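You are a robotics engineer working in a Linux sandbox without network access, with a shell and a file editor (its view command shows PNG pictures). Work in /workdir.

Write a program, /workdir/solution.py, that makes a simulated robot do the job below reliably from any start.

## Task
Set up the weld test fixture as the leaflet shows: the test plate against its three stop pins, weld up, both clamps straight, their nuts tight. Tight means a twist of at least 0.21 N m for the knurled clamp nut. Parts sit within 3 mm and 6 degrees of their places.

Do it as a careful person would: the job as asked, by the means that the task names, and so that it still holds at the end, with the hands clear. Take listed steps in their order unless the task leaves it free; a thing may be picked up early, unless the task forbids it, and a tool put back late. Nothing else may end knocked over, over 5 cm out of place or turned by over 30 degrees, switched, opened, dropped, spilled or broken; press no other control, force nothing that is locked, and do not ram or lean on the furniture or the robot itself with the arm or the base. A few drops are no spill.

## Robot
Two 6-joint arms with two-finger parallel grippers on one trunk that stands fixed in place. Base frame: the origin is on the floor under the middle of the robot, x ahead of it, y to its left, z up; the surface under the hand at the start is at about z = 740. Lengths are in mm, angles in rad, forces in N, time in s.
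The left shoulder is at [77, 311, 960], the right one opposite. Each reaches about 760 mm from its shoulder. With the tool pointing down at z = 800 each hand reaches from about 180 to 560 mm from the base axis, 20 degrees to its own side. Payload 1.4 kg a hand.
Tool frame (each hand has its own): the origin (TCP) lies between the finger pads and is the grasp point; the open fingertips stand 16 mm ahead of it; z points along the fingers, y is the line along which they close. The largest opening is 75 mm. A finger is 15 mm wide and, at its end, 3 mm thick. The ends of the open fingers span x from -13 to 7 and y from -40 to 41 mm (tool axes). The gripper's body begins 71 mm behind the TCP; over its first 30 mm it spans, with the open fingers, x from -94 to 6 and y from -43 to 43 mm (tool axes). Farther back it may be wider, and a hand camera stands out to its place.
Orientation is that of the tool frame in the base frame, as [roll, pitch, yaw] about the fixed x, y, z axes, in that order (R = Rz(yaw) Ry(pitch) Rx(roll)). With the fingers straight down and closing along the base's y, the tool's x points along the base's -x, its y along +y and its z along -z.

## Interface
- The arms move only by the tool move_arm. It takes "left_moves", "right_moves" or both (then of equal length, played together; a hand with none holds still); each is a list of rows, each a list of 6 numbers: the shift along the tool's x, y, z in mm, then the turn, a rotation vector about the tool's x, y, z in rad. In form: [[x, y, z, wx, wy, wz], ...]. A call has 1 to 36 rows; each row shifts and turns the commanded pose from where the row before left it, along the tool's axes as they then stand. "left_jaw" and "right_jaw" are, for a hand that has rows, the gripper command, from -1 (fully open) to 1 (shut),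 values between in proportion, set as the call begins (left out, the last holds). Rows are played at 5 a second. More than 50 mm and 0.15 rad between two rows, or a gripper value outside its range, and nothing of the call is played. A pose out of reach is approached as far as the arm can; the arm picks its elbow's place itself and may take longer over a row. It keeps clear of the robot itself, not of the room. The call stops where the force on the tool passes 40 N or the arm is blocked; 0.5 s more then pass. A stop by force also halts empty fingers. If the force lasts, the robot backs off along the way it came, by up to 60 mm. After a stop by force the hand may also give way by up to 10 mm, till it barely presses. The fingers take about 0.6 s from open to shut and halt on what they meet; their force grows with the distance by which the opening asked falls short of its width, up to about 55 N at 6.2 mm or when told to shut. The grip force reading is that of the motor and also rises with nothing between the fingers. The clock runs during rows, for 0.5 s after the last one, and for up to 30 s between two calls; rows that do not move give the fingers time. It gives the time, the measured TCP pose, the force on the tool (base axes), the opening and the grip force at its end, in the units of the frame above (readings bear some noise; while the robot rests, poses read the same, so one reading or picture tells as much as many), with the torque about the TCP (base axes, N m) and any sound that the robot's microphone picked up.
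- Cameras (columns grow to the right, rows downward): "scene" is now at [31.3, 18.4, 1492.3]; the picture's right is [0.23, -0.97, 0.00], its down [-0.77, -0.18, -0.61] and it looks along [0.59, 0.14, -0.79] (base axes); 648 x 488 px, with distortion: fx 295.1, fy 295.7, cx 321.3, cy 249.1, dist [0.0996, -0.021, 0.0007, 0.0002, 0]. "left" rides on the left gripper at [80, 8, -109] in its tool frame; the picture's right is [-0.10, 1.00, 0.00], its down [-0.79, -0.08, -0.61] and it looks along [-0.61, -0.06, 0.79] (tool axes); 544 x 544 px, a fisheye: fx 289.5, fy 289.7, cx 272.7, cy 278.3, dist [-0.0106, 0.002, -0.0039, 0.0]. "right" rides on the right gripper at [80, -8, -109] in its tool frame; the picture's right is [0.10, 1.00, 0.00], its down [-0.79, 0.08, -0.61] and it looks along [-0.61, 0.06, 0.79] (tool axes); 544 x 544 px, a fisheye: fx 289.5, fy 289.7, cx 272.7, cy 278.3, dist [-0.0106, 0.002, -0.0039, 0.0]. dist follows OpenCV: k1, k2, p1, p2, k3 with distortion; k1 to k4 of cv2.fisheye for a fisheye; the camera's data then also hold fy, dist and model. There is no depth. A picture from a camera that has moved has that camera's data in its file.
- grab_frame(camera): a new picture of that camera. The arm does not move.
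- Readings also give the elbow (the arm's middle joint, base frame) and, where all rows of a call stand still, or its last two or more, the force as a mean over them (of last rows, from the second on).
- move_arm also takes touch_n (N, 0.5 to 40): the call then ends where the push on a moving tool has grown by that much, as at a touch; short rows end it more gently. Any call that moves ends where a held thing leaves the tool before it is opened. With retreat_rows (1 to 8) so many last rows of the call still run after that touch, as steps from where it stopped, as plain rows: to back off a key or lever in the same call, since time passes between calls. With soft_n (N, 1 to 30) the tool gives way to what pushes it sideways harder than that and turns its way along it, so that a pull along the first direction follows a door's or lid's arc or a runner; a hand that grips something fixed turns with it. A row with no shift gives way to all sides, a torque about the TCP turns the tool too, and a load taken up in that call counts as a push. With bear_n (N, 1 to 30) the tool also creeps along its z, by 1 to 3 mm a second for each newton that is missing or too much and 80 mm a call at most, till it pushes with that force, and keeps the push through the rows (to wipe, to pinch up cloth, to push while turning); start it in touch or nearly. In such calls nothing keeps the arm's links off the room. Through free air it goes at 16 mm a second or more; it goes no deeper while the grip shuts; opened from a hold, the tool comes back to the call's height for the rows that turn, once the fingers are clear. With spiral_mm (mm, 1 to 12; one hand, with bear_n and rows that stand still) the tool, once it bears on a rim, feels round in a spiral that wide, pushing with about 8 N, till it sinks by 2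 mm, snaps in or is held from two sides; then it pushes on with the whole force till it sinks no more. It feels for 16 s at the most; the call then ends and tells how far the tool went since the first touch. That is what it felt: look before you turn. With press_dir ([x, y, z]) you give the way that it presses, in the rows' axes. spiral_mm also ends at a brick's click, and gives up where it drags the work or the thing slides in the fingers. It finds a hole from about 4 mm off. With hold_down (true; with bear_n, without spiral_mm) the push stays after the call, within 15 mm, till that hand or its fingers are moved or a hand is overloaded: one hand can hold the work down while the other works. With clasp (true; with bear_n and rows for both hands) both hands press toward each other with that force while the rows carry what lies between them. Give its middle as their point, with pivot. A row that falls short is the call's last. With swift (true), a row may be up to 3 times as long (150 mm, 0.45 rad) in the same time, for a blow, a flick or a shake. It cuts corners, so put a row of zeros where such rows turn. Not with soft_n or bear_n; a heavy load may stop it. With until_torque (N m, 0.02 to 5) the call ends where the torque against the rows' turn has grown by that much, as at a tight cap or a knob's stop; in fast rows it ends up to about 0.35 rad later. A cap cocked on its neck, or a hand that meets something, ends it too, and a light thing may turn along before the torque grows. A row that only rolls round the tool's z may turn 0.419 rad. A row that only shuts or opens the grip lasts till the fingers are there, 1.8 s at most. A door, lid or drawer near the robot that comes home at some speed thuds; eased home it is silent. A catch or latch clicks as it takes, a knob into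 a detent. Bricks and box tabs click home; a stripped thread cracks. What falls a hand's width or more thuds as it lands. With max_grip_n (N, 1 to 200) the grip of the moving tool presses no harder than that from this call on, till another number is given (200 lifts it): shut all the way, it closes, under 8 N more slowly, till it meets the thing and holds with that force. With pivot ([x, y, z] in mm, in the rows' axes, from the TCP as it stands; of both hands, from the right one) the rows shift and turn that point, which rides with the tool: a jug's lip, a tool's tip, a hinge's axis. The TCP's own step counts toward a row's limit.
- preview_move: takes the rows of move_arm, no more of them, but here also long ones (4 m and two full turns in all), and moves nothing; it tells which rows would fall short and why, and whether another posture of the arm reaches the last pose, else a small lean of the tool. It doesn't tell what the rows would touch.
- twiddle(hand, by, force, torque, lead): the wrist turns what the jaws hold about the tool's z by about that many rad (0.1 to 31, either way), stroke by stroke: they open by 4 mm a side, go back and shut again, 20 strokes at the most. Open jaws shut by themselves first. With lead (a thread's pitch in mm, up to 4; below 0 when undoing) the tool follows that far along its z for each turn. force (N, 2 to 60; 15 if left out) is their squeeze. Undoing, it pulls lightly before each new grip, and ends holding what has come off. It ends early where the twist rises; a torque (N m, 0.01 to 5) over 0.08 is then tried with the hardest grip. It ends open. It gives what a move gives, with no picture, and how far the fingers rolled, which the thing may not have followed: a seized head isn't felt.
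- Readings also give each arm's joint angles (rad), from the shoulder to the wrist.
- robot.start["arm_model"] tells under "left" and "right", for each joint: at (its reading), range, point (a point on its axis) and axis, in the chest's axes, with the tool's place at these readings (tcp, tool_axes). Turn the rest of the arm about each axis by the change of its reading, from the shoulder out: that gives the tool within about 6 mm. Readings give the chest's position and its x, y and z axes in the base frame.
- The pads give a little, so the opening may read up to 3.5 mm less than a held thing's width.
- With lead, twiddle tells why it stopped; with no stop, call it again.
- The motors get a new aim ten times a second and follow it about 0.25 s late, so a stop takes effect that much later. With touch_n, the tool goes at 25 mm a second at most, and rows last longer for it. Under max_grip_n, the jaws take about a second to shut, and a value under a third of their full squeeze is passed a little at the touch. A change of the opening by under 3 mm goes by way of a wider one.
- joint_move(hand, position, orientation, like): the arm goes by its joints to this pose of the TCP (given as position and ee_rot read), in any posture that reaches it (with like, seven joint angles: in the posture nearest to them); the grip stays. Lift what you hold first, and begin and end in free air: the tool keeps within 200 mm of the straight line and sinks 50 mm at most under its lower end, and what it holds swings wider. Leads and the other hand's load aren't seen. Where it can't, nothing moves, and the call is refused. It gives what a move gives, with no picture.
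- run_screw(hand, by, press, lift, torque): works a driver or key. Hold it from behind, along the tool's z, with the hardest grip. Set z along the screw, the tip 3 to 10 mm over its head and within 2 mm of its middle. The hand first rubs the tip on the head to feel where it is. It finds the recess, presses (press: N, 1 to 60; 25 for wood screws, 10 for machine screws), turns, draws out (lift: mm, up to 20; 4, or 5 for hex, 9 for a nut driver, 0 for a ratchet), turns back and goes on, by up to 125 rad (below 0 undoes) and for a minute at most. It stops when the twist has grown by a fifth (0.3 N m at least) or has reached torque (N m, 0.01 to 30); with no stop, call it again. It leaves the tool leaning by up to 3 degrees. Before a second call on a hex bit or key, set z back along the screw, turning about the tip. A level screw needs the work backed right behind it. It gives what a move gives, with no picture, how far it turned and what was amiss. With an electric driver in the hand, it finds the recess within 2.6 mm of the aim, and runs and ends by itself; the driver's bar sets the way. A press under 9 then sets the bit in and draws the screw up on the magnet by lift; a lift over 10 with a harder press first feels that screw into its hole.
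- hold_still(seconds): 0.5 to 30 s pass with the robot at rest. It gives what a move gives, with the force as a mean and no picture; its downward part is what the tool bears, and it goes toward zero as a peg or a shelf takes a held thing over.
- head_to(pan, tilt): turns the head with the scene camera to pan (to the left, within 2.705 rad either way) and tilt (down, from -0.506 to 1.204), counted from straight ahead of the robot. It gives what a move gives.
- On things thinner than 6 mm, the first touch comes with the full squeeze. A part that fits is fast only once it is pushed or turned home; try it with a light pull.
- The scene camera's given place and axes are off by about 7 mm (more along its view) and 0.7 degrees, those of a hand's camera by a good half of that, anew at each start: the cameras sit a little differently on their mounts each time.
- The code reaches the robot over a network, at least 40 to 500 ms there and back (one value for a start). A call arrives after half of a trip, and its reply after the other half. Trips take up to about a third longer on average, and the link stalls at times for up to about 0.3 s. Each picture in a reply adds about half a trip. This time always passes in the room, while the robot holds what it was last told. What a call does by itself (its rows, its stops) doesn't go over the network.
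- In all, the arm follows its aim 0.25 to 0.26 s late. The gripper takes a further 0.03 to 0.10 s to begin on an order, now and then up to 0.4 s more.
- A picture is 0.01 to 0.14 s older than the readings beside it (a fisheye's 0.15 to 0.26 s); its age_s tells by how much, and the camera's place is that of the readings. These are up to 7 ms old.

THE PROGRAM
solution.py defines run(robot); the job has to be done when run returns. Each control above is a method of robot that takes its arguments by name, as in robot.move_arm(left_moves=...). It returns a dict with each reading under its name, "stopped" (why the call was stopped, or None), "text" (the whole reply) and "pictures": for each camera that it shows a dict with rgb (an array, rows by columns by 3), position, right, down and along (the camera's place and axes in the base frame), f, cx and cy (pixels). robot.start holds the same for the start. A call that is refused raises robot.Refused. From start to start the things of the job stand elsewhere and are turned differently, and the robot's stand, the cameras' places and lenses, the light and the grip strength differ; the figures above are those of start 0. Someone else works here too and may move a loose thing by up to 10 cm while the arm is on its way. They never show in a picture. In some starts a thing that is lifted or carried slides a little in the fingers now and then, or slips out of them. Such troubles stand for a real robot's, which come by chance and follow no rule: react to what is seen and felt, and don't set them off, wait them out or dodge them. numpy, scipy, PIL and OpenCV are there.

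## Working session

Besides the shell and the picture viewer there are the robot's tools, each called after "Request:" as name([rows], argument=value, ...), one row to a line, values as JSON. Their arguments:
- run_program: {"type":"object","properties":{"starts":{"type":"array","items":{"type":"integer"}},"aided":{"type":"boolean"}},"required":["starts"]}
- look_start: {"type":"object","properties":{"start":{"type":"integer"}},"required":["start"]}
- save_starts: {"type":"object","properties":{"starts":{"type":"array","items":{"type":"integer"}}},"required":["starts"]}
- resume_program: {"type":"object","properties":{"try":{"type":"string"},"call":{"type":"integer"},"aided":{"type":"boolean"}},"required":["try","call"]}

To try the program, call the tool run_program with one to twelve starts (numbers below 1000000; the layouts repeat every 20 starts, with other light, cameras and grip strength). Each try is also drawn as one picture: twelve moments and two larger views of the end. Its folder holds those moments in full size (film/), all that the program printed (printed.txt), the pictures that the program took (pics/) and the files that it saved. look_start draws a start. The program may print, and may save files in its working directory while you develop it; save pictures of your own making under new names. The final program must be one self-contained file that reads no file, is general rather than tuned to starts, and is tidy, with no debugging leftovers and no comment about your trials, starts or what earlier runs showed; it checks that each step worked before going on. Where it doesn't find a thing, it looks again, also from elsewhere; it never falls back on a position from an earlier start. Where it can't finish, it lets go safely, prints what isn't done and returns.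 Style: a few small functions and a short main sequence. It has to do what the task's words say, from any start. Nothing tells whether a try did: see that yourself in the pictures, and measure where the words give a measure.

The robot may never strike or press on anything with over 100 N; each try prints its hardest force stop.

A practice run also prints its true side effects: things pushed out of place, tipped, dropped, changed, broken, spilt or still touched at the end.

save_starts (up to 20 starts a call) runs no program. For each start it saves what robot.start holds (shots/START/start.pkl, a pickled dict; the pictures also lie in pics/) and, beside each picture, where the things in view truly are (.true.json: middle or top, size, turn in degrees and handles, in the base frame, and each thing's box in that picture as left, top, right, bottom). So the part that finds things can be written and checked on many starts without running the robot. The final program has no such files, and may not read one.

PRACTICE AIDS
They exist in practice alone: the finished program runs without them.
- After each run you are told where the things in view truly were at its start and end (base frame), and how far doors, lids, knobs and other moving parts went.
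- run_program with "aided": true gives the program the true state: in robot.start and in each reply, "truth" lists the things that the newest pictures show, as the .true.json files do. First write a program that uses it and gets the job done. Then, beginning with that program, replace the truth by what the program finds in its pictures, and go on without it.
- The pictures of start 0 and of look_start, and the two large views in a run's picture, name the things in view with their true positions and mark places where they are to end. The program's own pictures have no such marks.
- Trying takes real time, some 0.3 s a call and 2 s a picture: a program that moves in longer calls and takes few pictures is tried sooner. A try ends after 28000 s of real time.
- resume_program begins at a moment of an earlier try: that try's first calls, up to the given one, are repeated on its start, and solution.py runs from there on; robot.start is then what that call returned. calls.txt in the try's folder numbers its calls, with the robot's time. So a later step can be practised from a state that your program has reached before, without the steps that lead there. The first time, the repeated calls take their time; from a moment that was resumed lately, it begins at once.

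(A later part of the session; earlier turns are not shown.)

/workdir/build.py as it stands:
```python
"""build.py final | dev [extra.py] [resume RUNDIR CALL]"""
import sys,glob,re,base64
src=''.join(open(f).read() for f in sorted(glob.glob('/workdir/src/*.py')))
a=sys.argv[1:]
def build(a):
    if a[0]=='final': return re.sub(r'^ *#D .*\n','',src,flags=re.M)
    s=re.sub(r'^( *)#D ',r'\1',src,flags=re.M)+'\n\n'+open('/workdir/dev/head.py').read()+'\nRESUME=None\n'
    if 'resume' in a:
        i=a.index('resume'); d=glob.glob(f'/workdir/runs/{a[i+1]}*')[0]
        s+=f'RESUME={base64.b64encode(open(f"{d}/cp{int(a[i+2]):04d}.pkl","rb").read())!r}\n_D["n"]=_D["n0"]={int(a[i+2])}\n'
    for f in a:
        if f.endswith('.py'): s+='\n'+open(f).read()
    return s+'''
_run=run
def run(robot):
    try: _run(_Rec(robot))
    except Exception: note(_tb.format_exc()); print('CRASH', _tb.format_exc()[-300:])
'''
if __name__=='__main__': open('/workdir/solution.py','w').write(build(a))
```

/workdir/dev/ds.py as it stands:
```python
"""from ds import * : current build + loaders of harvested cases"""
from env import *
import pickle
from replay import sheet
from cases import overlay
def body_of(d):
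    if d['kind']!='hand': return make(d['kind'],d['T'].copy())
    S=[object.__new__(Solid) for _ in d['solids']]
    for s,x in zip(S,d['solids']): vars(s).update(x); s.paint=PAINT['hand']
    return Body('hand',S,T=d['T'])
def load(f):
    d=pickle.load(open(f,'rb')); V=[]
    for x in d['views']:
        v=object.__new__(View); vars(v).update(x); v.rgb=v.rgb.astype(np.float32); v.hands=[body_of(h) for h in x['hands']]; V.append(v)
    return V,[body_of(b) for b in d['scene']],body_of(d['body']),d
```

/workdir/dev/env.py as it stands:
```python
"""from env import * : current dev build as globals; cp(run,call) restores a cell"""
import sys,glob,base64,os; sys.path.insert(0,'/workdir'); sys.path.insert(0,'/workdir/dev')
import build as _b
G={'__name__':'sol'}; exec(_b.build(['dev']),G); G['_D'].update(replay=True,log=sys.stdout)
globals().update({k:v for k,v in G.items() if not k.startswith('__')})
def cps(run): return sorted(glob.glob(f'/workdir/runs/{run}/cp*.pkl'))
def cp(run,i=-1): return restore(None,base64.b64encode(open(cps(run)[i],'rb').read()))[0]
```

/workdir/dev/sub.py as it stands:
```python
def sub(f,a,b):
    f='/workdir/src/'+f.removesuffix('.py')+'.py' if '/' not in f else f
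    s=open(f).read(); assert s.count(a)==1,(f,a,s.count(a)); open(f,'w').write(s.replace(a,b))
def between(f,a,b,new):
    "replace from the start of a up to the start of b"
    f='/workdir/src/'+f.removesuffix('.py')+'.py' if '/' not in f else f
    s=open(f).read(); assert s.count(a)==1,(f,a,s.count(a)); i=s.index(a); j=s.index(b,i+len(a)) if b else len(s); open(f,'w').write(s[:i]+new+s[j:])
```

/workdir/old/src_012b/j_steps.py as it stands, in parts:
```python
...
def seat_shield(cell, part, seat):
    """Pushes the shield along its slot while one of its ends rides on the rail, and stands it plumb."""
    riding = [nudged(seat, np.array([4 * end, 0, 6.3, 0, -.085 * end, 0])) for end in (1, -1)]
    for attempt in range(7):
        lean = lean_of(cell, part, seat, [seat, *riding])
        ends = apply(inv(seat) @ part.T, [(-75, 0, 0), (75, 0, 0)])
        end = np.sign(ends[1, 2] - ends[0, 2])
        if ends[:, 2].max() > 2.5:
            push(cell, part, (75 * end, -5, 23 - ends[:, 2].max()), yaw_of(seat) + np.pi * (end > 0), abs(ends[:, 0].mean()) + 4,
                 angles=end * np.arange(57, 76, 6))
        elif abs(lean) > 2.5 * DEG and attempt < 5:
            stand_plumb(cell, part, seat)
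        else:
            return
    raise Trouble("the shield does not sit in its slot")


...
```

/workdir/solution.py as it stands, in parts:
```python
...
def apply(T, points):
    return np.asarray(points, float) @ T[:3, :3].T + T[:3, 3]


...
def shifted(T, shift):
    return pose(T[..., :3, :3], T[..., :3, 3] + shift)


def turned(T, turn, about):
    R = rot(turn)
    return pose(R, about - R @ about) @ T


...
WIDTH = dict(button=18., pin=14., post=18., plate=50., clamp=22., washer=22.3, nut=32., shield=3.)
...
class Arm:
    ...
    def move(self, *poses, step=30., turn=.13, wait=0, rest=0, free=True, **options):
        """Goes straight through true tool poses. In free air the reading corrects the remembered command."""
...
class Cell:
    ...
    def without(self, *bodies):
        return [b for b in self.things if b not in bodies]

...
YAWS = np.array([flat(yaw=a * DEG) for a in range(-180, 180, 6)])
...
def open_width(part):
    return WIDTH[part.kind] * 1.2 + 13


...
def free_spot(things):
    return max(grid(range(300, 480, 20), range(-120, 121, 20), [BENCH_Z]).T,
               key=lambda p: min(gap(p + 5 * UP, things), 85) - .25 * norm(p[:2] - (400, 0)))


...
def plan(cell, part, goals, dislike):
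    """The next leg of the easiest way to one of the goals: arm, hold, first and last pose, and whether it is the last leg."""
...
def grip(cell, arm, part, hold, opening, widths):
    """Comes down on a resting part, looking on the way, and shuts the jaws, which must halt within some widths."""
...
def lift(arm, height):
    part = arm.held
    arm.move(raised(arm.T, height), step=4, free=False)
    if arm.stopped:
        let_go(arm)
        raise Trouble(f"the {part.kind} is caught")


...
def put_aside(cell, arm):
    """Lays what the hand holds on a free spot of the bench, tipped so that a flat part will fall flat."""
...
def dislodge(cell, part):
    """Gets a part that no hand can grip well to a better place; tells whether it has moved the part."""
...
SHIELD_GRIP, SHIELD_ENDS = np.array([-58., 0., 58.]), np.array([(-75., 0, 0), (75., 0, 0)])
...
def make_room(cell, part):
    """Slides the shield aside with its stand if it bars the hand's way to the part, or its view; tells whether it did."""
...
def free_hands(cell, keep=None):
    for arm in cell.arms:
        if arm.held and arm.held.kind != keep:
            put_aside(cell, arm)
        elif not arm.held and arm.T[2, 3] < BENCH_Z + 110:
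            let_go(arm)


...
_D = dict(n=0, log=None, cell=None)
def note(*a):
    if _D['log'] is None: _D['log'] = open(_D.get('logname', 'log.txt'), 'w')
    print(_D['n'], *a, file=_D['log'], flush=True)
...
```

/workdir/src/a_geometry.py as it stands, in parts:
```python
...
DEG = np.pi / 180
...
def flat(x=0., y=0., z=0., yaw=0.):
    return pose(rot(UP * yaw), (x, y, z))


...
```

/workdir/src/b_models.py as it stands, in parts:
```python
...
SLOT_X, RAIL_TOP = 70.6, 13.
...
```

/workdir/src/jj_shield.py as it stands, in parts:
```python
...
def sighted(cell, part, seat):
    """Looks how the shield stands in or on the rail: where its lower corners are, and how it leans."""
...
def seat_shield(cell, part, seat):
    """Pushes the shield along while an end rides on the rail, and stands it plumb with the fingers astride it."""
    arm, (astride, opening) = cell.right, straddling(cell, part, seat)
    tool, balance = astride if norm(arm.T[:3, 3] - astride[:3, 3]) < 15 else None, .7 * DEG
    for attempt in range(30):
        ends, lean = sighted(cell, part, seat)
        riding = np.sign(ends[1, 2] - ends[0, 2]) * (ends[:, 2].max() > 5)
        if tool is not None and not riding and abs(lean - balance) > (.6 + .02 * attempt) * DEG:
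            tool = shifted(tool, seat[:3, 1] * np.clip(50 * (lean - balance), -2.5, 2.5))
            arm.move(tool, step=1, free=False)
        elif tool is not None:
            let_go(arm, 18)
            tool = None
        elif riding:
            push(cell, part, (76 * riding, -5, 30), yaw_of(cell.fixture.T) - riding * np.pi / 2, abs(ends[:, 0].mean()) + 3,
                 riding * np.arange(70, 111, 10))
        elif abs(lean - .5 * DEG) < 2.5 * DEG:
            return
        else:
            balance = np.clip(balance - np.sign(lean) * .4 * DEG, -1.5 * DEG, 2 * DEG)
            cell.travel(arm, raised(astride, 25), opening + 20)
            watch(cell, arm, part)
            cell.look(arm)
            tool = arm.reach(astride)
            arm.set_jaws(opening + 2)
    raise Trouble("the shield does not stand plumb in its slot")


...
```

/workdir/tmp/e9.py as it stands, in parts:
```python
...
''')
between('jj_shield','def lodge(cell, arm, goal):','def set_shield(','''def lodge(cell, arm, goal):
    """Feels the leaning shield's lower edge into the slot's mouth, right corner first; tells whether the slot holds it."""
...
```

```bash
cd /workdir && python3 - <<'EOF'
import sys; sys.path.insert(0,'dev')
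from sub import *
sub('jj_shield','''abs(ends[:, 0].mean()) + 3,
                 riding * np.arange(70, 111, 10))''','''abs(ends[:, 0].mean()) + 4,
                 riding * np.array([70, 80, 90]))''')
EOF
cat > tmp/s4.py <<'EOF'
import sys; sys.path.insert(0,'dev')
from ds import *
import types
out=[]
G['note']=lambda *a: out.append(a[1]) if a[0].strip()=='leans' else None
for f in sorted(glob.glob('tmp/ds/shield_021*'))[int(sys.argv[1])::2]:
    V,S,b,d=load(f); fx=next(s for s in S if s.kind=='fixture')
    if d['opening']<18: continue
    cell=types.SimpleNamespace(arms=list(range(len(V))),look=lambda i:V[i],things=S)
    out.clear()
    try: e,l=sighted(cell,b,fx.T@flat(SLOT_X,0,0,np.pi/2))
    except Exception as x: print(f,x); continue
    print(f[14:-4],'%.1f'%(l/DEG),' '.join('%d/%.1f'%t for t in (out[0] if out else [])),flush=True)
EOF
export OMP_NUM_THREADS=1 OPENBLAS_NUM_THREADS=1; (python3 tmp/s4.py 0 > tmp/o1.txt & python3 tmp/s4.py 1 > tmp/o2.txt; wait); sort tmp/o1.txt tmp/o2.txt
```

```text
021_start87_0832 -5.4 75/-5.5 75/-5.4 73/-5.7 73/-5.2 59/-8.0
021_start87_0860 1.7 65/-1.3 64/-1.3 85/1.7 64/-1.2 82/1.6
021_start88_0900 1.2 87/1.2 86/1.3 86/1.1 64/-2.8 84/1.0
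021_start90_1141 1.9 55/1.8 55/1.9 53/1.7 55/2.0 52/1.6
021_start91_0843 -5.5 79/-5.3 80/-5.2 87/-5.5 80/-5.2 81/-5.5
021_start91_0857 1.9 91/2.0 69/-1.3 92/1.9 69/-1.3 84/1.5
021_start92_0920 -5.3 85/-5.2 84/-5.2 86/-5.3 83/-5.2 86/-5.3
021_start92_0961 -4.7 83/-4.7 83/-4.6 84/-4.7 83/-4.6 82/-4.7
021_start92_0974 3.3 79/3.3 79/3.4 78/3.3 55/0.2 79/3.3
021_start94_0937 -4.7 78/-4.9 78/-4.9 77/-4.9 80/-4.7 74/-8.0
021_start94_0975 0.6 76/0.6 63/-3.0 76/0.6 63/-2.9 76/0.4
021_start95_0893 0.4 87/0.3 88/0.4 85/0.3 85/0.7 87/0.6
021_start97_1184 -4.9 62/-8.7 73/-5.0 63/-8.7 73/-4.9 61/-8.8
021_start97_1212 -5.0 66/-5.0 66/-5.0 63/-8.7 64/-5.0 65/-8.8
021_start97_1239 2.1 86/2.1 66/-2.3 69/1.4 64/-2.4 71/1.3
021_start98_0918 2.4 59/-0.9 59/-0.9 59/-0.9 60/-0.9 76/2.4
021_start98_0941 3.5 66/0.5 64/0.5 66/0.5 63/0.5 76/3.5
021_start98_0972 -6.7 66/-6.6 67/-3.3 65/-3.5 64/-2.8 67/-6.7
021_start99_0893 2.5 109/2.6 110/2.6 109/2.5 100/2.5 110/2.5
```

```bash
cd /workdir && cat > dev/shield_only.py <<'EOF'
STEPS = STEPS[-1:]
_assemble, _lodge = assemble, lodge
def assemble(cell):
    _D['variant'] = int(abs(cell.robot.start['left_position'][0]) * 10) % 3
    for part in [b for b in cell.things if b.kind in ("nut", "washer")]:
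        try:
            if make_room(cell, part) or dislodge(cell, part):
                arm, hold, part.T, end, last = plan(cell, part, shifted(YAWS, free_spot(cell.without(part))), 0.)
                grip(cell, arm, part, hold, open_width(part), [WIDTH[part.kind]]); lift(arm, 18); put_aside(cell, arm)
        except Trouble as t: note("TROUBLE", t); free_hands(cell)
    _assemble(cell)
def lodge(cell, arm, goal):
    ok = _lodge(cell, arm, goal); v = _D.pop('variant', None) if ok else None
    if v in (0, 1):
        note("VARIANT", v); s = 1 - 2 * v
        c = apply(arm.held.T, SHIELD_ENDS[v]); T = arm.T
        arm.move(*(shifted(turned(T, np.array([s * p * DEG, 0, 0]), c), (0, s * y, -2)) for p, y in ((6, 0), (6, 9), (4.5, 8))), step=2, turn=.01, free=False)
    return ok
EOF
python3 build.py dev dev/shield_only.py && python3 -c "import ast;ast.parse(open('solution.py').read())"
```

```text
(no output)
```

Request:
run_program(starts=[82,93,88,90,92,98,60,39,49,35,97,61], aided=true)

```text
start 82: the program ran to its end; ended at 360 s after 201 calls; force stops 0; side effects: none; picture: runs/022_start82/film.png
truly, at the start (base frame, mm): rest button middle [395.0, 353.0, 763.0], turned -86.0 degrees; rest button middle [398.0, 311.0, 763.0], turned -86.0 degrees; rest button middle [400.0, 269.0, 763.0], turned -86.0 degrees; stop pin middle [403.0, 227.0, 767.0], turned -86.0 degrees; stop pin middle [445.0, 356.0, 767.0], turned -86.0 degrees; stop pin middle [447.0, 314.0, 767.0], turned -86.0 degrees; heel post middle [450.0, 272.0, 769.0], turned -86.0 degrees; heel post middle [453.0, 231.0, 769.0], turned -86.0 degrees; welded test plate middle [604.0, 208.0, 747.0], turned -86.0 degrees; strap clamp middle [382.0, -170.0,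 746.0], turned -58.0 degrees; thick washer middle [572.0, -204.0, 744.0], turned -69.0 degrees; strap clamp middle [486.0, -231.0, 746.0], turned -76.0 degrees; thick washer middle [491.0, -309.0, 744.0], turned -97.0 degrees; spark shield middle [659.0, -274.0, 785.0], turned -64.0 degrees; knurled clamp nut middle [425.0, -350.0, 750.0], turned -31.0 degrees; knurled clamp nut middle [562.0, -368.0, 750.0], turned -13.0 degrees
truly, at the end (base frame, mm): rest button middle [395.0, 353.0, 763.0], turned -86.0 degrees; rest button middle [398.0, 311.0, 763.0], turned -86.0 degrees; rest button middle [400.0, 269.0, 763.0], turned -86.0 degrees; stop pin middle [403.0, 227.0, 767.0], turned -86.0 degrees; stop pin middle [445.0, 356.0, 767.0], turned -86.0 degrees; stop pin middle [447.0, 314.0, 767.0], turned -86.0 degrees; heel post middle [450.0, 272.0, 769.0], turned -86.0 degrees; heel post middle [453.0, 231.0, 769.0], turned -86.0 degrees; welded test plate middle [604.0, 208.0, 747.0], turned -86.0 degrees; strap clamp middle [382.0, -170.0, 746.0], turned -58.0 degrees; thick washer middle [572.0, -204.0, 744.0], turned -69.0 degrees; strap clamp middle [486.0, -231.0, 746.0], turned -76.0 degrees; thick washer middle [491.0, -309.0, 744.0], turned -97.0 degrees; spark shield middle [636.0, -1.0, 799.0], turned 90.0 degrees; knurled clamp nut middle [425.0, -350.0, 750.0], turned -31.0 degrees; knurled clamp nut middle [562.0, -368.0, 750.0], turned -13.0 degrees
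The fixture is set up.

start 93: the program ran to its end; ended at 466 s after 368 calls; force stops 0; side effects: none; picture: runs/022_start93/film.png
truly, at the start (base frame, mm): rest button middle [446.0, 308.0, 763.0], turned -99.0 degrees; rest button middle [439.0, 266.0, 763.0], turned -99.0 degrees; rest button middle [433.0, 225.0, 763.0], turned -99.0 degrees; stop pin middle [427.0, 183.0, 767.0], turned -99.0 degrees; stop pin middle [495.0, 300.0, 767.0], turned -99.0 degrees; stop pin middle [489.0, 259.0, 767.0], turned -99.0 degrees; heel post middle [482.0, 217.0, 769.0], turned -99.0 degrees; heel post middle [476.0, 176.0, 769.0], turned -99.0 degrees; welded test plate middle [680.0, 283.0, 747.0], turned -49.0 degrees; strap clamp middle [528.0, -113.0, 746.0], turned -50.0 degrees; thick washer middle [526.0, -182.0, 744.0], turned -104.0 degrees; strap clamp middle [610.0, -182.0, 746.0], turned -78.0 degrees; thick washer middle [586.0, -265.0, 744.0], turned -82.0 degrees; spark shield middle [713.0, -232.0, 785.0], turned -63.0 degrees; knurled clamp nut middle [461.0, -328.0, 750.0], turned -11.0 degrees; knurled clamp nut middle [532.0, -300.0, 750.0], turned -19.0 degrees
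truly, at the end (base frame, mm): rest button middle [446.0, 308.0, 763.0], turned -99.0 degrees; rest button middle [439.0, 266.0, 763.0], turned -99.0 degrees; rest button middle [433.0, 225.0, 763.0], turned -99.0 degrees; stop pin middle [427.0, 183.0, 767.0], turned -99.0 degrees; stop pin middle [495.0, 300.0, 767.0], turned -99.0 degrees; stop pin middle [489.0, 259.0, 767.0], turned -99.0 degrees; heel post middle [482.0, 217.0, 769.0], turned -99.0 degrees; heel post middle [476.0, 176.0, 769.0], turned -99.0 degrees; welded test plate middle [680.0, 283.0, 747.0], turned -49.0 degrees; strap clamp middle [528.0, -113.0, 746.0], turned -50.0 degrees; thick washer middle [526.0, -182.0, 744.0], turned -104.0 degrees; strap clamp middle [610.0, -182.0, 746.0], turned -78.0 degrees; thick washer middle [586.0, -265.0, 744.0], turned -82.0 degrees; spark shield middle [422.0, -14.0, 741.0], turned 73.0 degrees; knurled clamp nut middle [461.0, -328.0, 750.0], turned -11.0 degrees; knurled clamp nut middle [532.0, -300.0, 750.0], turned -19.0 degrees
Trying again: the shield has missed its slot.
Trying again: the shield has missed its slot.
Trying again: the shield has missed its slot.
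Trying again: the shield has missed its slot.
Trying again: the shield has missed its slot.
Stopped: the shield could not be set. Not done: shield

start 88: the program ran to its end; ended at 351 s after 201 calls; force stops 0; side effects: none; picture: runs/022_start88/film.png
truly, at the start (base frame, mm): rest button middle [413.0, 320.0, 763.0], turned -101.0 degrees; rest button middle [405.0, 279.0, 763.0], turned -101.0 degrees; rest button middle [397.0, 238.0, 763.0], turned -101.0 degrees; stop pin middle [388.0, 197.0, 767.0], turned -101.0 degrees; stop pin middle [462.0, 310.0, 767.0], turned -101.0 degrees; stop pin middle [454.0, 269.0, 767.0], turned -101.0 degrees; heel post middle [446.0, 228.0, 769.0], turned -101.0 degrees; heel post middle [437.0, 187.0, 769.0], turned -101.0 degrees; welded test plate middle [592.0, 307.0, 747.0], turned -86.0 degrees; strap clamp middle [448.0, -117.0, 746.0], turned -101.0 degrees; thick washer middle [362.0, -183.0, 744.0], turned -51.0 degrees; strap clamp middle [552.0, -217.0, 746.0], turned -96.0 degrees; thick washer middle [583.0, -303.0, 744.0], turned -121.0 degrees; spark shield middle [656.0, -250.0, 785.0], turned -79.0 degrees; knurled clamp nut middle [440.0, -386.0, 750.0], turned 26.0 degrees; knurled clamp nut middle [554.0, -356.0, 750.0], turned -4.0 degrees
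truly, at the end (base frame, mm): rest button middle [413.0, 320.0, 763.0], turned -101.0 degrees; rest button middle [405.0, 279.0, 763.0], turned -101.0 degrees; rest button middle [397.0, 238.0, 763.0], turned -101.0 degrees; stop pin middle [388.0, 197.0, 767.0], turned -101.0 degrees; stop pin middle [462.0, 310.0, 767.0], turned -101.0 degrees; stop pin middle [454.0, 269.0, 767.0], turned -101.0 degrees; heel post middle [446.0, 228.0, 769.0], turned -101.0 degrees; heel post middle [437.0, 187.0, 769.0], turned -101.0 degrees; welded test plate middle [592.0, 307.0, 747.0], turned -86.0 degrees; strap clamp middle [448.0, -117.0, 746.0], turned -101.0 degrees; thick washer middle [362.0, -183.0, 744.0], turned -51.0 degrees; strap clamp middle [552.0, -217.0, 746.0], turned -96.0 degrees; thick washer middle [583.0, -303.0, 744.0], turned -121.0 degrees; spark shield middle [637.0, 1.0, 799.0], turned 90.0 degrees; knurled clamp nut middle [440.0, -386.0, 750.0], turned 26.0 degrees; knurled clamp nut middle [554.0, -356.0, 750.0], turned -4.0 degrees
The fixture is set up.

start 90: the program ran to its end; ended at 485 s after 286 calls; force stops 0; side effects: none; picture: runs/022_start90/film.png
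truly, at the start (base frame, mm): rest button middle [503.0, 313.0, 763.0], turned -85.0 degrees; rest button middle [506.0, 272.0, 763.0], turned -85.0 degrees; rest button middle [510.0, 230.0, 763.0], turned -85.0 degrees; stop pin middle [513.0, 188.0, 767.0], turned -85.0 degrees; stop pin middle [553.0, 317.0, 767.0], turned -85.0 degrees; stop pin middle [556.0, 276.0, 767.0], turned -85.0 degrees; heel post middle [560.0, 234.0, 769.0], turned -85.0 degrees; heel post middle [563.0, 192.0, 769.0], turned -85.0 degrees; welded test plate middle [651.0, 249.0, 747.0], turned -77.0 degrees; strap clamp middle [429.0, -109.0, 746.0], turned -87.0 degrees; thick washer middle [365.0, -258.0, 744.0], turned -58.0 degrees; strap clamp middle [504.0, -208.0, 746.0], turned -59.0 degrees; thick washer middle [584.0, -311.0, 744.0], turned -70.0 degrees; spark shield middle [660.0, -280.0, 785.0], turned -75.0 degrees; knurled clamp nut middle [389.0, -330.0, 750.0], turned 17.0 degrees; knurled clamp nut middle [586.0, -424.0, 750.0], turned -25.0 degrees
truly, at the end (base frame, mm): rest button middle [503.0, 313.0, 763.0], turned -85.0 degrees; rest button middle [506.0, 272.0, 763.0], turned -85.0 degrees; rest button middle [510.0, 230.0, 763.0], turned -85.0 degrees; stop pin middle [513.0, 188.0, 767.0], turned -85.0 degrees; stop pin middle [553.0, 317.0, 767.0], turned -85.0 degrees; stop pin middle [556.0, 276.0, 767.0], turned -85.0 degrees; heel post middle [560.0, 234.0, 769.0], turned -85.0 degrees; heel post middle [563.0, 192.0, 769.0], turned -85.0 degrees; welded test plate middle [651.0, 249.0, 747.0], turned -77.0 degrees; strap clamp middle [429.0, -109.0, 746.0], turned -87.0 degrees; thick washer middle [365.0, -258.0, 744.0], turned -58.0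 degrees; strap clamp middle [504.0, -208.0, 746.0], turned -59.0 degrees; thick washer middle [584.0, -311.0, 744.0], turned -70.0 degrees; spark shield middle [636.0, 1.0, 799.0], turned 90.0 degrees; knurled clamp nut middle [389.0, -330.0, 750.0], turned 17.0 degrees; knurled clamp nut middle [586.0, -424.0, 750.0], turned -25.0 degrees
The fixture is set up.

start 92: the program ran to its end; ended at 566 s after 442 calls; force stops 0; side effects: none; picture: runs/022_start92/film.png
truly, at the start (base frame, mm): rest button middle [375.0, 319.0, 763.0], turned -69.0 degrees; rest button middle [390.0, 280.0, 763.0], turned -69.0 degrees; rest button middle [405.0, 241.0, 763.0], turned -69.0 degrees; stop pin middle [421.0, 202.0, 767.0], turned -69.0 degrees; stop pin middle [421.0, 337.0, 767.0], turned -69.0 degrees; stop pin middle [436.0, 298.0, 767.0], turned -69.0 degrees; heel post middle [452.0, 259.0, 769.0], turned -69.0 degrees; heel post middle [467.0, 220.0, 769.0], turned -69.0 degrees; welded test plate middle [667.0, 303.0, 747.0], turned -65.0 degrees; strap clamp middle [461.0, -175.0, 746.0], turned -97.0 degrees; thick washer middle [383.0, -271.0, 744.0], turned -85.0 degrees; strap clamp middle [524.0, -207.0, 746.0], turned -69.0 degrees; thick washer middle [620.0, -172.0, 744.0], turned -59.0 degrees; spark shield middle [653.0, -295.0, 785.0], turned -76.0 degrees; knurled clamp nut middle [384.0, -372.0, 750.0], turned -18.0 degrees; knurled clamp nut middle [526.0, -357.0, 750.0], turned -7.0 degrees
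truly, at the end (base frame, mm): rest button middle [375.0, 319.0, 763.0], turned -69.0 degrees; rest button middle [390.0, 280.0, 763.0], turned -69.0 degrees; rest button middle [405.0, 241.0, 763.0], turned -69.0 degrees; stop pin middle [421.0, 202.0, 767.0], turned -69.0 degrees; stop pin middle [421.0, 337.0, 767.0], turned -69.0 degrees; stop pin middle [436.0, 298.0, 767.0], turned -69.0 degrees; heel post middle [452.0, 259.0, 769.0], turned -69.0 degrees; heel post middle [467.0, 220.0, 769.0], turned -69.0 degrees; welded test plate middle [667.0, 303.0, 747.0], turned -65.0 degrees; strap clamp middle [461.0, -175.0, 746.0], turned -97.0 degrees; thick washer middle [383.0, -271.0, 744.0], turned -85.0 degrees; strap clamp middle [524.0, -207.0, 746.0], turned -69.0 degrees; thick washer middle [620.0, -172.0, 744.0], turned -59.0 degrees; spark shield middle [430.0, -36.0, 741.0], turned 80.0 degrees; knurled clamp nut middle [384.0, -372.0, 750.0], turned -18.0 degrees; knurled clamp nut middle [526.0, -357.0, 750.0], turned -7.0 degrees
Trying again: the shield has missed its slot.
Trying again: the shield has missed its slot.
Trying again: the shield has missed its slot.
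Trying again: the shield has missed its slot.
Trying again: the shield has missed its slot.
Stopped: the shield could not be set. Not done: shield

start 98: the program ran to its end; ended at 490 s after 285 calls; force stops 0; side effects: none; picture: runs/022_start98/film.png
truly, at the start (base frame, mm): rest button middle [372.0, 297.0, 763.0], turned -68.0 degrees; rest button middle [387.0, 258.0, 763.0], turned -68.0 degrees; rest button middle [403.0, 219.0, 763.0], turned -68.0 degrees; stop pin middle [419.0, 180.0, 767.0], turned -68.0 degrees; stop pin middle [418.0, 316.0, 767.0], turned -68.0 degrees; stop pin middle [434.0, 277.0, 767.0], turned -68.0 degrees; heel post middle [450.0, 238.0, 769.0], turned -68.0 degrees; heel post middle [465.0, 199.0, 769.0], turned -68.0 degrees; welded test plate middle [583.0, 313.0, 747.0], turned -60.0 degrees; strap clamp middle [449.0, -194.0, 746.0], turned -72.0 degrees; thick washer middle [503.0, -335.0, 744.0], turned -127.0 degrees; strap clamp middle [540.0, -220.0, 746.0], turned -76.0 degrees; thick washer middle [549.0, -317.0, 744.0], turned -97.0 degrees; spark shield middle [620.0, -247.0, 785.0], turned -93.0 degrees; knurled clamp nut middle [438.0, -410.0, 750.0], turned 38.0 degrees; knurled clamp nut middle [687.0, -245.0, 750.0], turned -35.0 degrees
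truly, at the end (base frame, mm): rest button middle [372.0, 297.0, 763.0], turned -68.0 degrees; rest button middle [387.0, 258.0, 763.0], turned -68.0 degrees; rest button middle [403.0, 219.0, 763.0], turned -68.0 degrees; stop pin middle [419.0, 180.0, 767.0], turned -68.0 degrees; stop pin middle [418.0, 316.0, 767.0], turned -68.0 degrees; stop pin middle [434.0, 277.0, 767.0], turned -68.0 degrees; heel post middle [450.0, 238.0, 769.0], turned -68.0 degrees; heel post middle [465.0, 199.0, 769.0], turned -68.0 degrees; welded test plate middle [583.0, 313.0, 747.0], turned -60.0 degrees; strap clamp middle [449.0, -194.0, 746.0], turned -72.0 degrees; thick washer middle [503.0, -335.0, 744.0], turned -127.0 degrees; strap clamp middle [540.0, -220.0, 746.0], turned -76.0 degrees; thick washer middle [549.0, -317.0, 744.0], turned -97.0 degrees; spark shield middle [635.0, 1.0, 799.0], turned -90.0 degrees; knurled clamp nut middle [438.0, -410.0, 750.0], turned 38.0 degrees; knurled clamp nut middle [388.0, 2.0, 750.0], turned -6.0 degrees
The fixture is set up.

start 60: the program ran to its end; ended at 575 s after 257 calls; force stops 0; side effects: none; picture: runs/022_start60/film.png
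truly, at the start (base frame, mm): rest button middle [488.0, 308.0, 763.0], turned -116.0 degrees; rest button middle [469.0, 270.0, 763.0], turned -116.0 degrees; rest button middle [451.0, 232.0, 763.0], turned -116.0 degrees; stop pin middle [432.0, 194.0, 767.0], turned -116.0 degrees; stop pin middle [533.0, 286.0, 767.0], turned -116.0 degrees; stop pin middle [514.0, 248.0, 767.0], turned -116.0 degrees; heel post middle [496.0, 210.0, 769.0], turned -116.0 degrees; heel post middle [477.0, 173.0, 769.0], turned -116.0 degrees; welded test plate middle [721.0, 295.0, 747.0], turned -53.0 degrees; strap clamp middle [493.0, -179.0, 746.0], turned -79.0 degrees; thick washer middle [429.0, -148.0, 744.0], turned -66.0 degrees; strap clamp middle [623.0, -184.0, 746.0], turned -88.0 degrees; thick washer middle [527.0, -283.0, 744.0], turned -57.0 degrees; spark shield middle [699.0, -240.0, 785.0], turned -106.0 degrees; knurled clamp nut middle [443.0, -269.0, 750.0], turned -21.0 degrees; knurled clamp nut middle [597.0, -296.0, 750.0], turned 3.0 degrees
truly, at the end (base frame, mm): rest button middle [488.0, 308.0, 763.0], turned -116.0 degrees; rest button middle [469.0, 270.0, 763.0], turned -116.0 degrees; rest button middle [451.0, 232.0, 763.0], turned -116.0 degrees; stop pin middle [432.0, 194.0, 767.0], turned -116.0 degrees; stop pin middle [533.0, 286.0, 767.0], turned -116.0 degrees; stop pin middle [514.0, 248.0, 767.0], turned -116.0 degrees; heel post middle [496.0, 210.0, 769.0], turned -116.0 degrees; heel post middle [477.0, 173.0, 769.0], turned -116.0 degrees; welded test plate middle [721.0, 295.0, 747.0], turned -53.0 degrees; strap clamp middle [493.0, -179.0, 746.0], turned -79.0 degrees; thick washer middle [429.0, -148.0, 744.0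], turned -66.0 degrees; strap clamp middle [623.0, -184.0, 746.0], turned -88.0 degrees; thick washer middle [527.0, -283.0, 744.0], turned -57.0 degrees; spark shield middle [682.0, 48.0, 777.0], turned -96.0 degrees; knurled clamp nut middle [443.0, -269.0, 750.0], turned -21.0 degrees; knurled clamp nut middle [597.0, -296.0, 750.0], turned 3.0 degrees
Trying again: the shield is not where it was.
Trying again: the shield cannot be gripped as it lies.
Trying again: the shield cannot be gripped as it lies.
Trying again: the shield cannot be gripped as it lies.
Trying again: the shield cannot be gripped as it lies.
Stopped: the shield could not be set. Not done: shield

start 39: the program ran to its end; ended at 346 s after 166 calls; force stops 0; side effects: none; picture: runs/022_start39/film.png
truly, at the start (base frame, mm): rest button middle [472.0, 342.0, 763.0], turned -109.0 degrees; rest button middle [458.0, 302.0, 763.0], turned -109.0 degrees; rest button middle [445.0, 263.0, 763.0], turned -109.0 degrees; stop pin middle [431.0, 223.0, 767.0], turned -109.0 degrees; stop pin middle [519.0, 326.0, 767.0], turned -109.0 degrees; stop pin middle [506.0, 286.0, 767.0], turned -109.0 degrees; heel post middle [492.0, 246.0, 769.0], turned -109.0 degrees; heel post middle [478.0, 207.0, 769.0], turned -109.0 degrees; welded test plate middle [699.0, 274.0, 747.0], turned -79.0 degrees; strap clamp middle [542.0, -166.0, 746.0], turned -77.0 degrees; thick washer middle [479.0, -197.0, 744.0], turned -78.0 degrees; strap clamp middle [601.0, -183.0, 746.0], turned -90.0 degrees; thick washer middle [599.0, -289.0, 744.0], turned -116.0 degrees; spark shield middle [700.0, -267.0, 785.0], turned -85.0 degrees; knurled clamp nut middle [412.0, -264.0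, 750.0], turned -10.0 degrees; knurled clamp nut middle [487.0, -278.0, 750.0], turned 16.0 degrees
truly, at the end (base frame, mm): rest button middle [472.0, 342.0, 763.0], turned -109.0 degrees; rest button middle [458.0, 302.0, 763.0], turned -109.0 degrees; rest button middle [445.0, 263.0, 763.0], turned -109.0 degrees; stop pin middle [431.0, 223.0, 767.0], turned -109.0 degrees; stop pin middle [519.0, 326.0, 767.0], turned -109.0 degrees; stop pin middle [506.0, 286.0, 767.0], turned -109.0 degrees; heel post middle [492.0, 246.0, 769.0], turned -109.0 degrees; heel post middle [478.0, 207.0, 769.0], turned -109.0 degrees; welded test plate middle [699.0, 274.0, 747.0], turned -79.0 degrees; strap clamp middle [542.0, -166.0, 746.0], turned -77.0 degrees; thick washer middle [479.0, -197.0, 744.0], turned -78.0 degrees; strap clamp middle [601.0, -183.0, 746.0], turned -90.0 degrees; thick washer middle [599.0, -289.0, 744.0], turned -116.0 degrees; spark shield middle [687.0, 51.0, 799.0], turned 90.0 degrees; knurled clamp nut middle [412.0, -264.0, 750.0], turned -10.0 degrees; knurled clamp nut middle [487.0, -278.0, 750.0], turned 16.0 degrees
The fixture is set up.

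start 49: the program ran to its end; ended at 328 s after 157 calls; force stops 0; side effects: none; picture: runs/022_start49/film.png
truly, at the start (base frame, mm): rest button middle [488.0, 262.0, 763.0], turned -109.0 degrees; rest button middle [475.0, 222.0, 763.0], turned -109.0 degrees; rest button middle [461.0, 183.0, 763.0], turned -109.0 degrees; stop pin middle [447.0, 143.0, 767.0], turned -109.0 degrees; stop pin middle [536.0, 246.0, 767.0], turned -109.0 degrees; stop pin middle [522.0, 206.0, 767.0], turned -109.0 degrees; heel post middle [508.0, 166.0, 769.0], turned -109.0 degrees; heel post middle [494.0, 127.0, 769.0], turned -109.0 degrees; welded test plate middle [649.0, 284.0, 747.0], turned -74.0 degrees; strap clamp middle [441.0, -153.0, 746.0], turned -95.0 degrees; thick washer middle [621.0, -205.0, 744.0], turned -109.0 degrees; strap clamp middle [490.0, -216.0, 746.0], turned -83.0 degrees; thick washer middle [621.0, -282.0, 744.0], turned -113.0 degrees; spark shield middle [737.0, -300.0, 785.0], turned -84.0 degrees; knurled clamp nut middle [479.0, -321.0, 750.0], turned -18.0 degrees; knurled clamp nut middle [555.0, -353.0, 750.0], turned -1.0 degrees
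truly, at the end (base frame, mm): rest button middle [488.0, 262.0, 763.0], turned -109.0 degrees; rest button middle [475.0, 222.0, 763.0], turned -109.0 degrees; rest button middle [461.0, 183.0, 763.0], turned -109.0 degrees; stop pin middle [447.0, 143.0, 767.0], turned -109.0 degrees; stop pin middle [536.0, 246.0, 767.0], turned -109.0 degrees; stop pin middle [522.0, 206.0, 767.0], turned -109.0 degrees; heel post middle [508.0, 166.0, 769.0], turned -109.0 degrees; heel post middle [494.0, 127.0, 769.0], turned -109.0 degrees; welded test plate middle [649.0, 284.0, 747.0], turned -74.0 degrees; strap clamp middle [441.0, -153.0, 746.0], turned -95.0 degrees; thick washer middle [621.0, -205.0, 744.0], turned -109.0 degrees; strap clamp middle [490.0, -216.0, 746.0], turned -83.0 degrees; thick washer middle [621.0, -282.0, 744.0], turned -113.0 degrees; spark shield middle [687.0, -1.0, 799.0], turned 90.0 degrees; knurled clamp nut middle [479.0, -321.0, 750.0], turned -18.0 degrees; knurled clamp nut middle [555.0, -353.0, 750.0], turned -1.0 degrees
The fixture is set up.

start 35: the program ran to its end; ended at 330 s after 193 calls; force stops 0; side effects: none; picture: runs/022_start35/film.png
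truly, at the start (base frame, mm): rest button middle [402.0, 319.0, 763.0], turned -75.0 degrees; rest button middle [412.0, 278.0, 763.0], turned -75.0 degrees; rest button middle [423.0, 237.0, 763.0], turned -75.0 degrees; stop pin middle [434.0, 197.0, 767.0], turned -75.0 degrees; stop pin middle [450.0, 331.0, 767.0], turned -75.0 degrees; stop pin middle [461.0, 291.0, 767.0], turned -75.0 degrees; heel post middle [471.0, 250.0, 769.0], turned -75.0 degrees; heel post middle [482.0, 209.0, 769.0], turned -75.0 degrees; welded test plate middle [640.0, 220.0, 747.0], turned -88.0 degrees; strap clamp middle [445.0, -108.0, 746.0], turned -108.0 degrees; thick washer middle [389.0, -210.0, 744.0], turned -113.0 degrees; strap clamp middle [450.0, -211.0, 746.0], turned -89.0 degrees; thick washer middle [540.0, -263.0, 744.0], turned -118.0 degrees; spark shield middle [689.0, -261.0, 785.0], turned -86.0 degrees; knurled clamp nut middle [432.0, -331.0, 750.0], turned 8.0 degrees; knurled clamp nut middle [580.0, -406.0, 750.0], turned -4.0 degrees
truly, at the end (base frame, mm): rest button middle [402.0, 319.0, 763.0], turned -75.0 degrees; rest button middle [412.0, 278.0, 763.0], turned -75.0 degrees; rest button middle [423.0, 237.0, 763.0], turned -75.0 degrees; stop pin middle [434.0, 197.0, 767.0], turned -75.0 degrees; stop pin middle [450.0, 331.0, 767.0], turned -75.0 degrees; stop pin middle [461.0, 291.0, 767.0], turned -75.0 degrees; heel post middle [471.0, 250.0, 769.0], turned -75.0 degrees; heel post middle [482.0, 209.0, 769.0], turned -75.0 degrees; welded test plate middle [640.0, 220.0, 747.0], turned -88.0 degrees; strap clamp middle [445.0, -108.0, 746.0], turned -108.0 degrees; thick washer middle [389.0, -210.0, 744.0], turned -113.0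 degrees; strap clamp middle [450.0, -211.0, 746.0], turned -89.0 degrees; thick washer middle [540.0, -263.0, 744.0], turned -118.0 degrees; spark shield middle [638.0, 0.0, 799.0], turned -90.0 degrees; knurled clamp nut middle [432.0, -331.0, 750.0], turned 8.0 degrees; knurled clamp nut middle [580.0, -406.0, 750.0], turned -4.0 degrees
The fixture is set up.

start 97: the program ran to its end; ended at 245 s after 155 calls; force stops 0; side effects: none; picture: runs/022_start97/film.png
truly, at the start (base frame, mm): rest button middle [479.0, 296.0, 763.0], turned -116.0 degrees; rest button middle [461.0, 258.0, 763.0], turned -116.0 degrees; rest button middle [442.0, 220.0, 763.0], turned -116.0 degrees; stop pin middle [424.0, 182.0, 767.0], turned -116.0 degrees; stop pin middle [524.0, 274.0, 767.0], turned -116.0 degrees; stop pin middle [506.0, 236.0, 767.0], turned -116.0 degrees; heel post middle [487.0, 198.0, 769.0], turned -116.0 degrees; heel post middle [469.0, 161.0, 769.0], turned -116.0 degrees; welded test plate middle [635.0, 260.0, 747.0], turned -74.0 degrees; strap clamp middle [387.0, -153.0, 746.0], turned -80.0 degrees; thick washer middle [566.0, -342.0, 744.0], turned -57.0 degrees; strap clamp middle [468.0, -134.0, 746.0], turned -65.0 degrees; thick washer middle [678.0, -176.0, 744.0], turned -114.0 degrees; spark shield middle [669.0, -298.0, 785.0], turned -101.0 degrees; knurled clamp nut middle [408.0, -350.0, 750.0], turned -32.0 degrees; knurled clamp nut middle [506.0, -373.0, 750.0], turned 21.0 degrees
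truly, at the end (base frame, mm): rest button middle [479.0, 296.0, 763.0], turned -116.0 degrees; rest button middle [461.0, 258.0, 763.0], turned -116.0 degrees; rest button middle [442.0, 220.0, 763.0], turned -116.0 degrees; stop pin middle [424.0, 182.0, 767.0], turned -116.0 degrees; stop pin middle [524.0, 274.0, 767.0], turned -116.0 degrees; stop pin middle [506.0, 236.0, 767.0], turned -116.0 degrees; heel post middle [487.0, 198.0, 769.0], turned -116.0 degrees; heel post middle [469.0, 161.0, 769.0], turned -116.0 degrees; welded test plate middle [635.0, 260.0, 747.0], turned -74.0 degrees; strap clamp middle [387.0, -153.0, 746.0], turned -80.0 degrees; thick washer middle [566.0, -342.0, 744.0], turned -57.0 degrees; strap clamp middle [468.0, -134.0, 746.0], turned -65.0 degrees; thick washer middle [678.0, -176.0, 744.0], turned -114.0 degrees; spark shield middle [637.0, 0.0, 799.0], turned -90.0 degrees; knurled clamp nut middle [408.0, -350.0, 750.0], turned -32.0 degrees; knurled clamp nut middle [506.0, -373.0, 750.0], turned 21.0 degrees
The fixture is set up.

start 61: the program ran to its end; ended at 353 s after 170 calls; force stops 0; side effects: none; picture: runs/022_start61/film.png
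truly, at the start (base frame, mm): rest button middle [396.0, 329.0, 763.0], turned -109.0 degrees; rest button middle [382.0, 289.0, 763.0], turned -109.0 degrees; rest button middle [369.0, 249.0, 763.0], turned -109.0 degrees; stop pin middle [355.0, 209.0, 767.0], turned -109.0 degrees; stop pin middle [443.0, 312.0, 767.0], turned -109.0 degrees; stop pin middle [429.0, 273.0, 767.0], turned -109.0 degrees; heel post middle [416.0, 233.0, 769.0], turned -109.0 degrees; heel post middle [402.0, 193.0, 769.0], turned -109.0 degrees; welded test plate middle [619.0, 363.0, 747.0], turned -80.0 degrees; strap clamp middle [388.0, -34.0, 746.0], turned -79.0 degrees; thick washer middle [436.0, -214.0, 744.0], turned -98.0 degrees; strap clamp middle [456.0, -11.0, 746.0], turned -104.0 degrees; thick washer middle [587.0, -95.0, 744.0], turned -119.0 degrees; spark shield middle [644.0, -200.0, 785.0], turned -87.0 degrees; knurled clamp nut middle [397.0, -267.0, 750.0], turned -21.0 degrees; knurled clamp nut middle [492.0, -289.0, 750.0], turned 28.0 degrees
truly, at the end (base frame, mm): rest button middle [396.0, 329.0, 763.0], turned -109.0 degrees; rest button middle [382.0, 289.0, 763.0], turned -109.0 degrees; rest button middle [369.0, 249.0, 763.0], turned -109.0 degrees; stop pin middle [355.0, 209.0, 767.0], turned -109.0 degrees; stop pin middle [443.0, 312.0, 767.0], turned -109.0 degrees; stop pin middle [429.0, 273.0, 767.0], turned -109.0 degrees; heel post middle [416.0, 233.0, 769.0], turned -109.0 degrees; heel post middle [402.0, 193.0, 769.0], turned -109.0 degrees; welded test plate middle [619.0, 363.0, 747.0], turned -80.0 degrees; strap clamp middle [388.0, -34.0, 746.0], turned -79.0 degrees; thick washer middle [436.0, -214.0, 744.0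], turned -98.0 degrees; strap clamp middle [456.0, -11.0, 746.0], turned -104.0 degrees; thick washer middle [587.0, -95.0, 744.0], turned -119.0 degrees; spark shield middle [637.0, 99.0, 799.0], turned -90.0 degrees; knurled clamp nut middle [397.0, -267.0, 750.0], turned -21.0 degrees; knurled clamp nut middle [492.0, -289.0, 750.0], turned 28.0 degrees
The fixture is set up.
```

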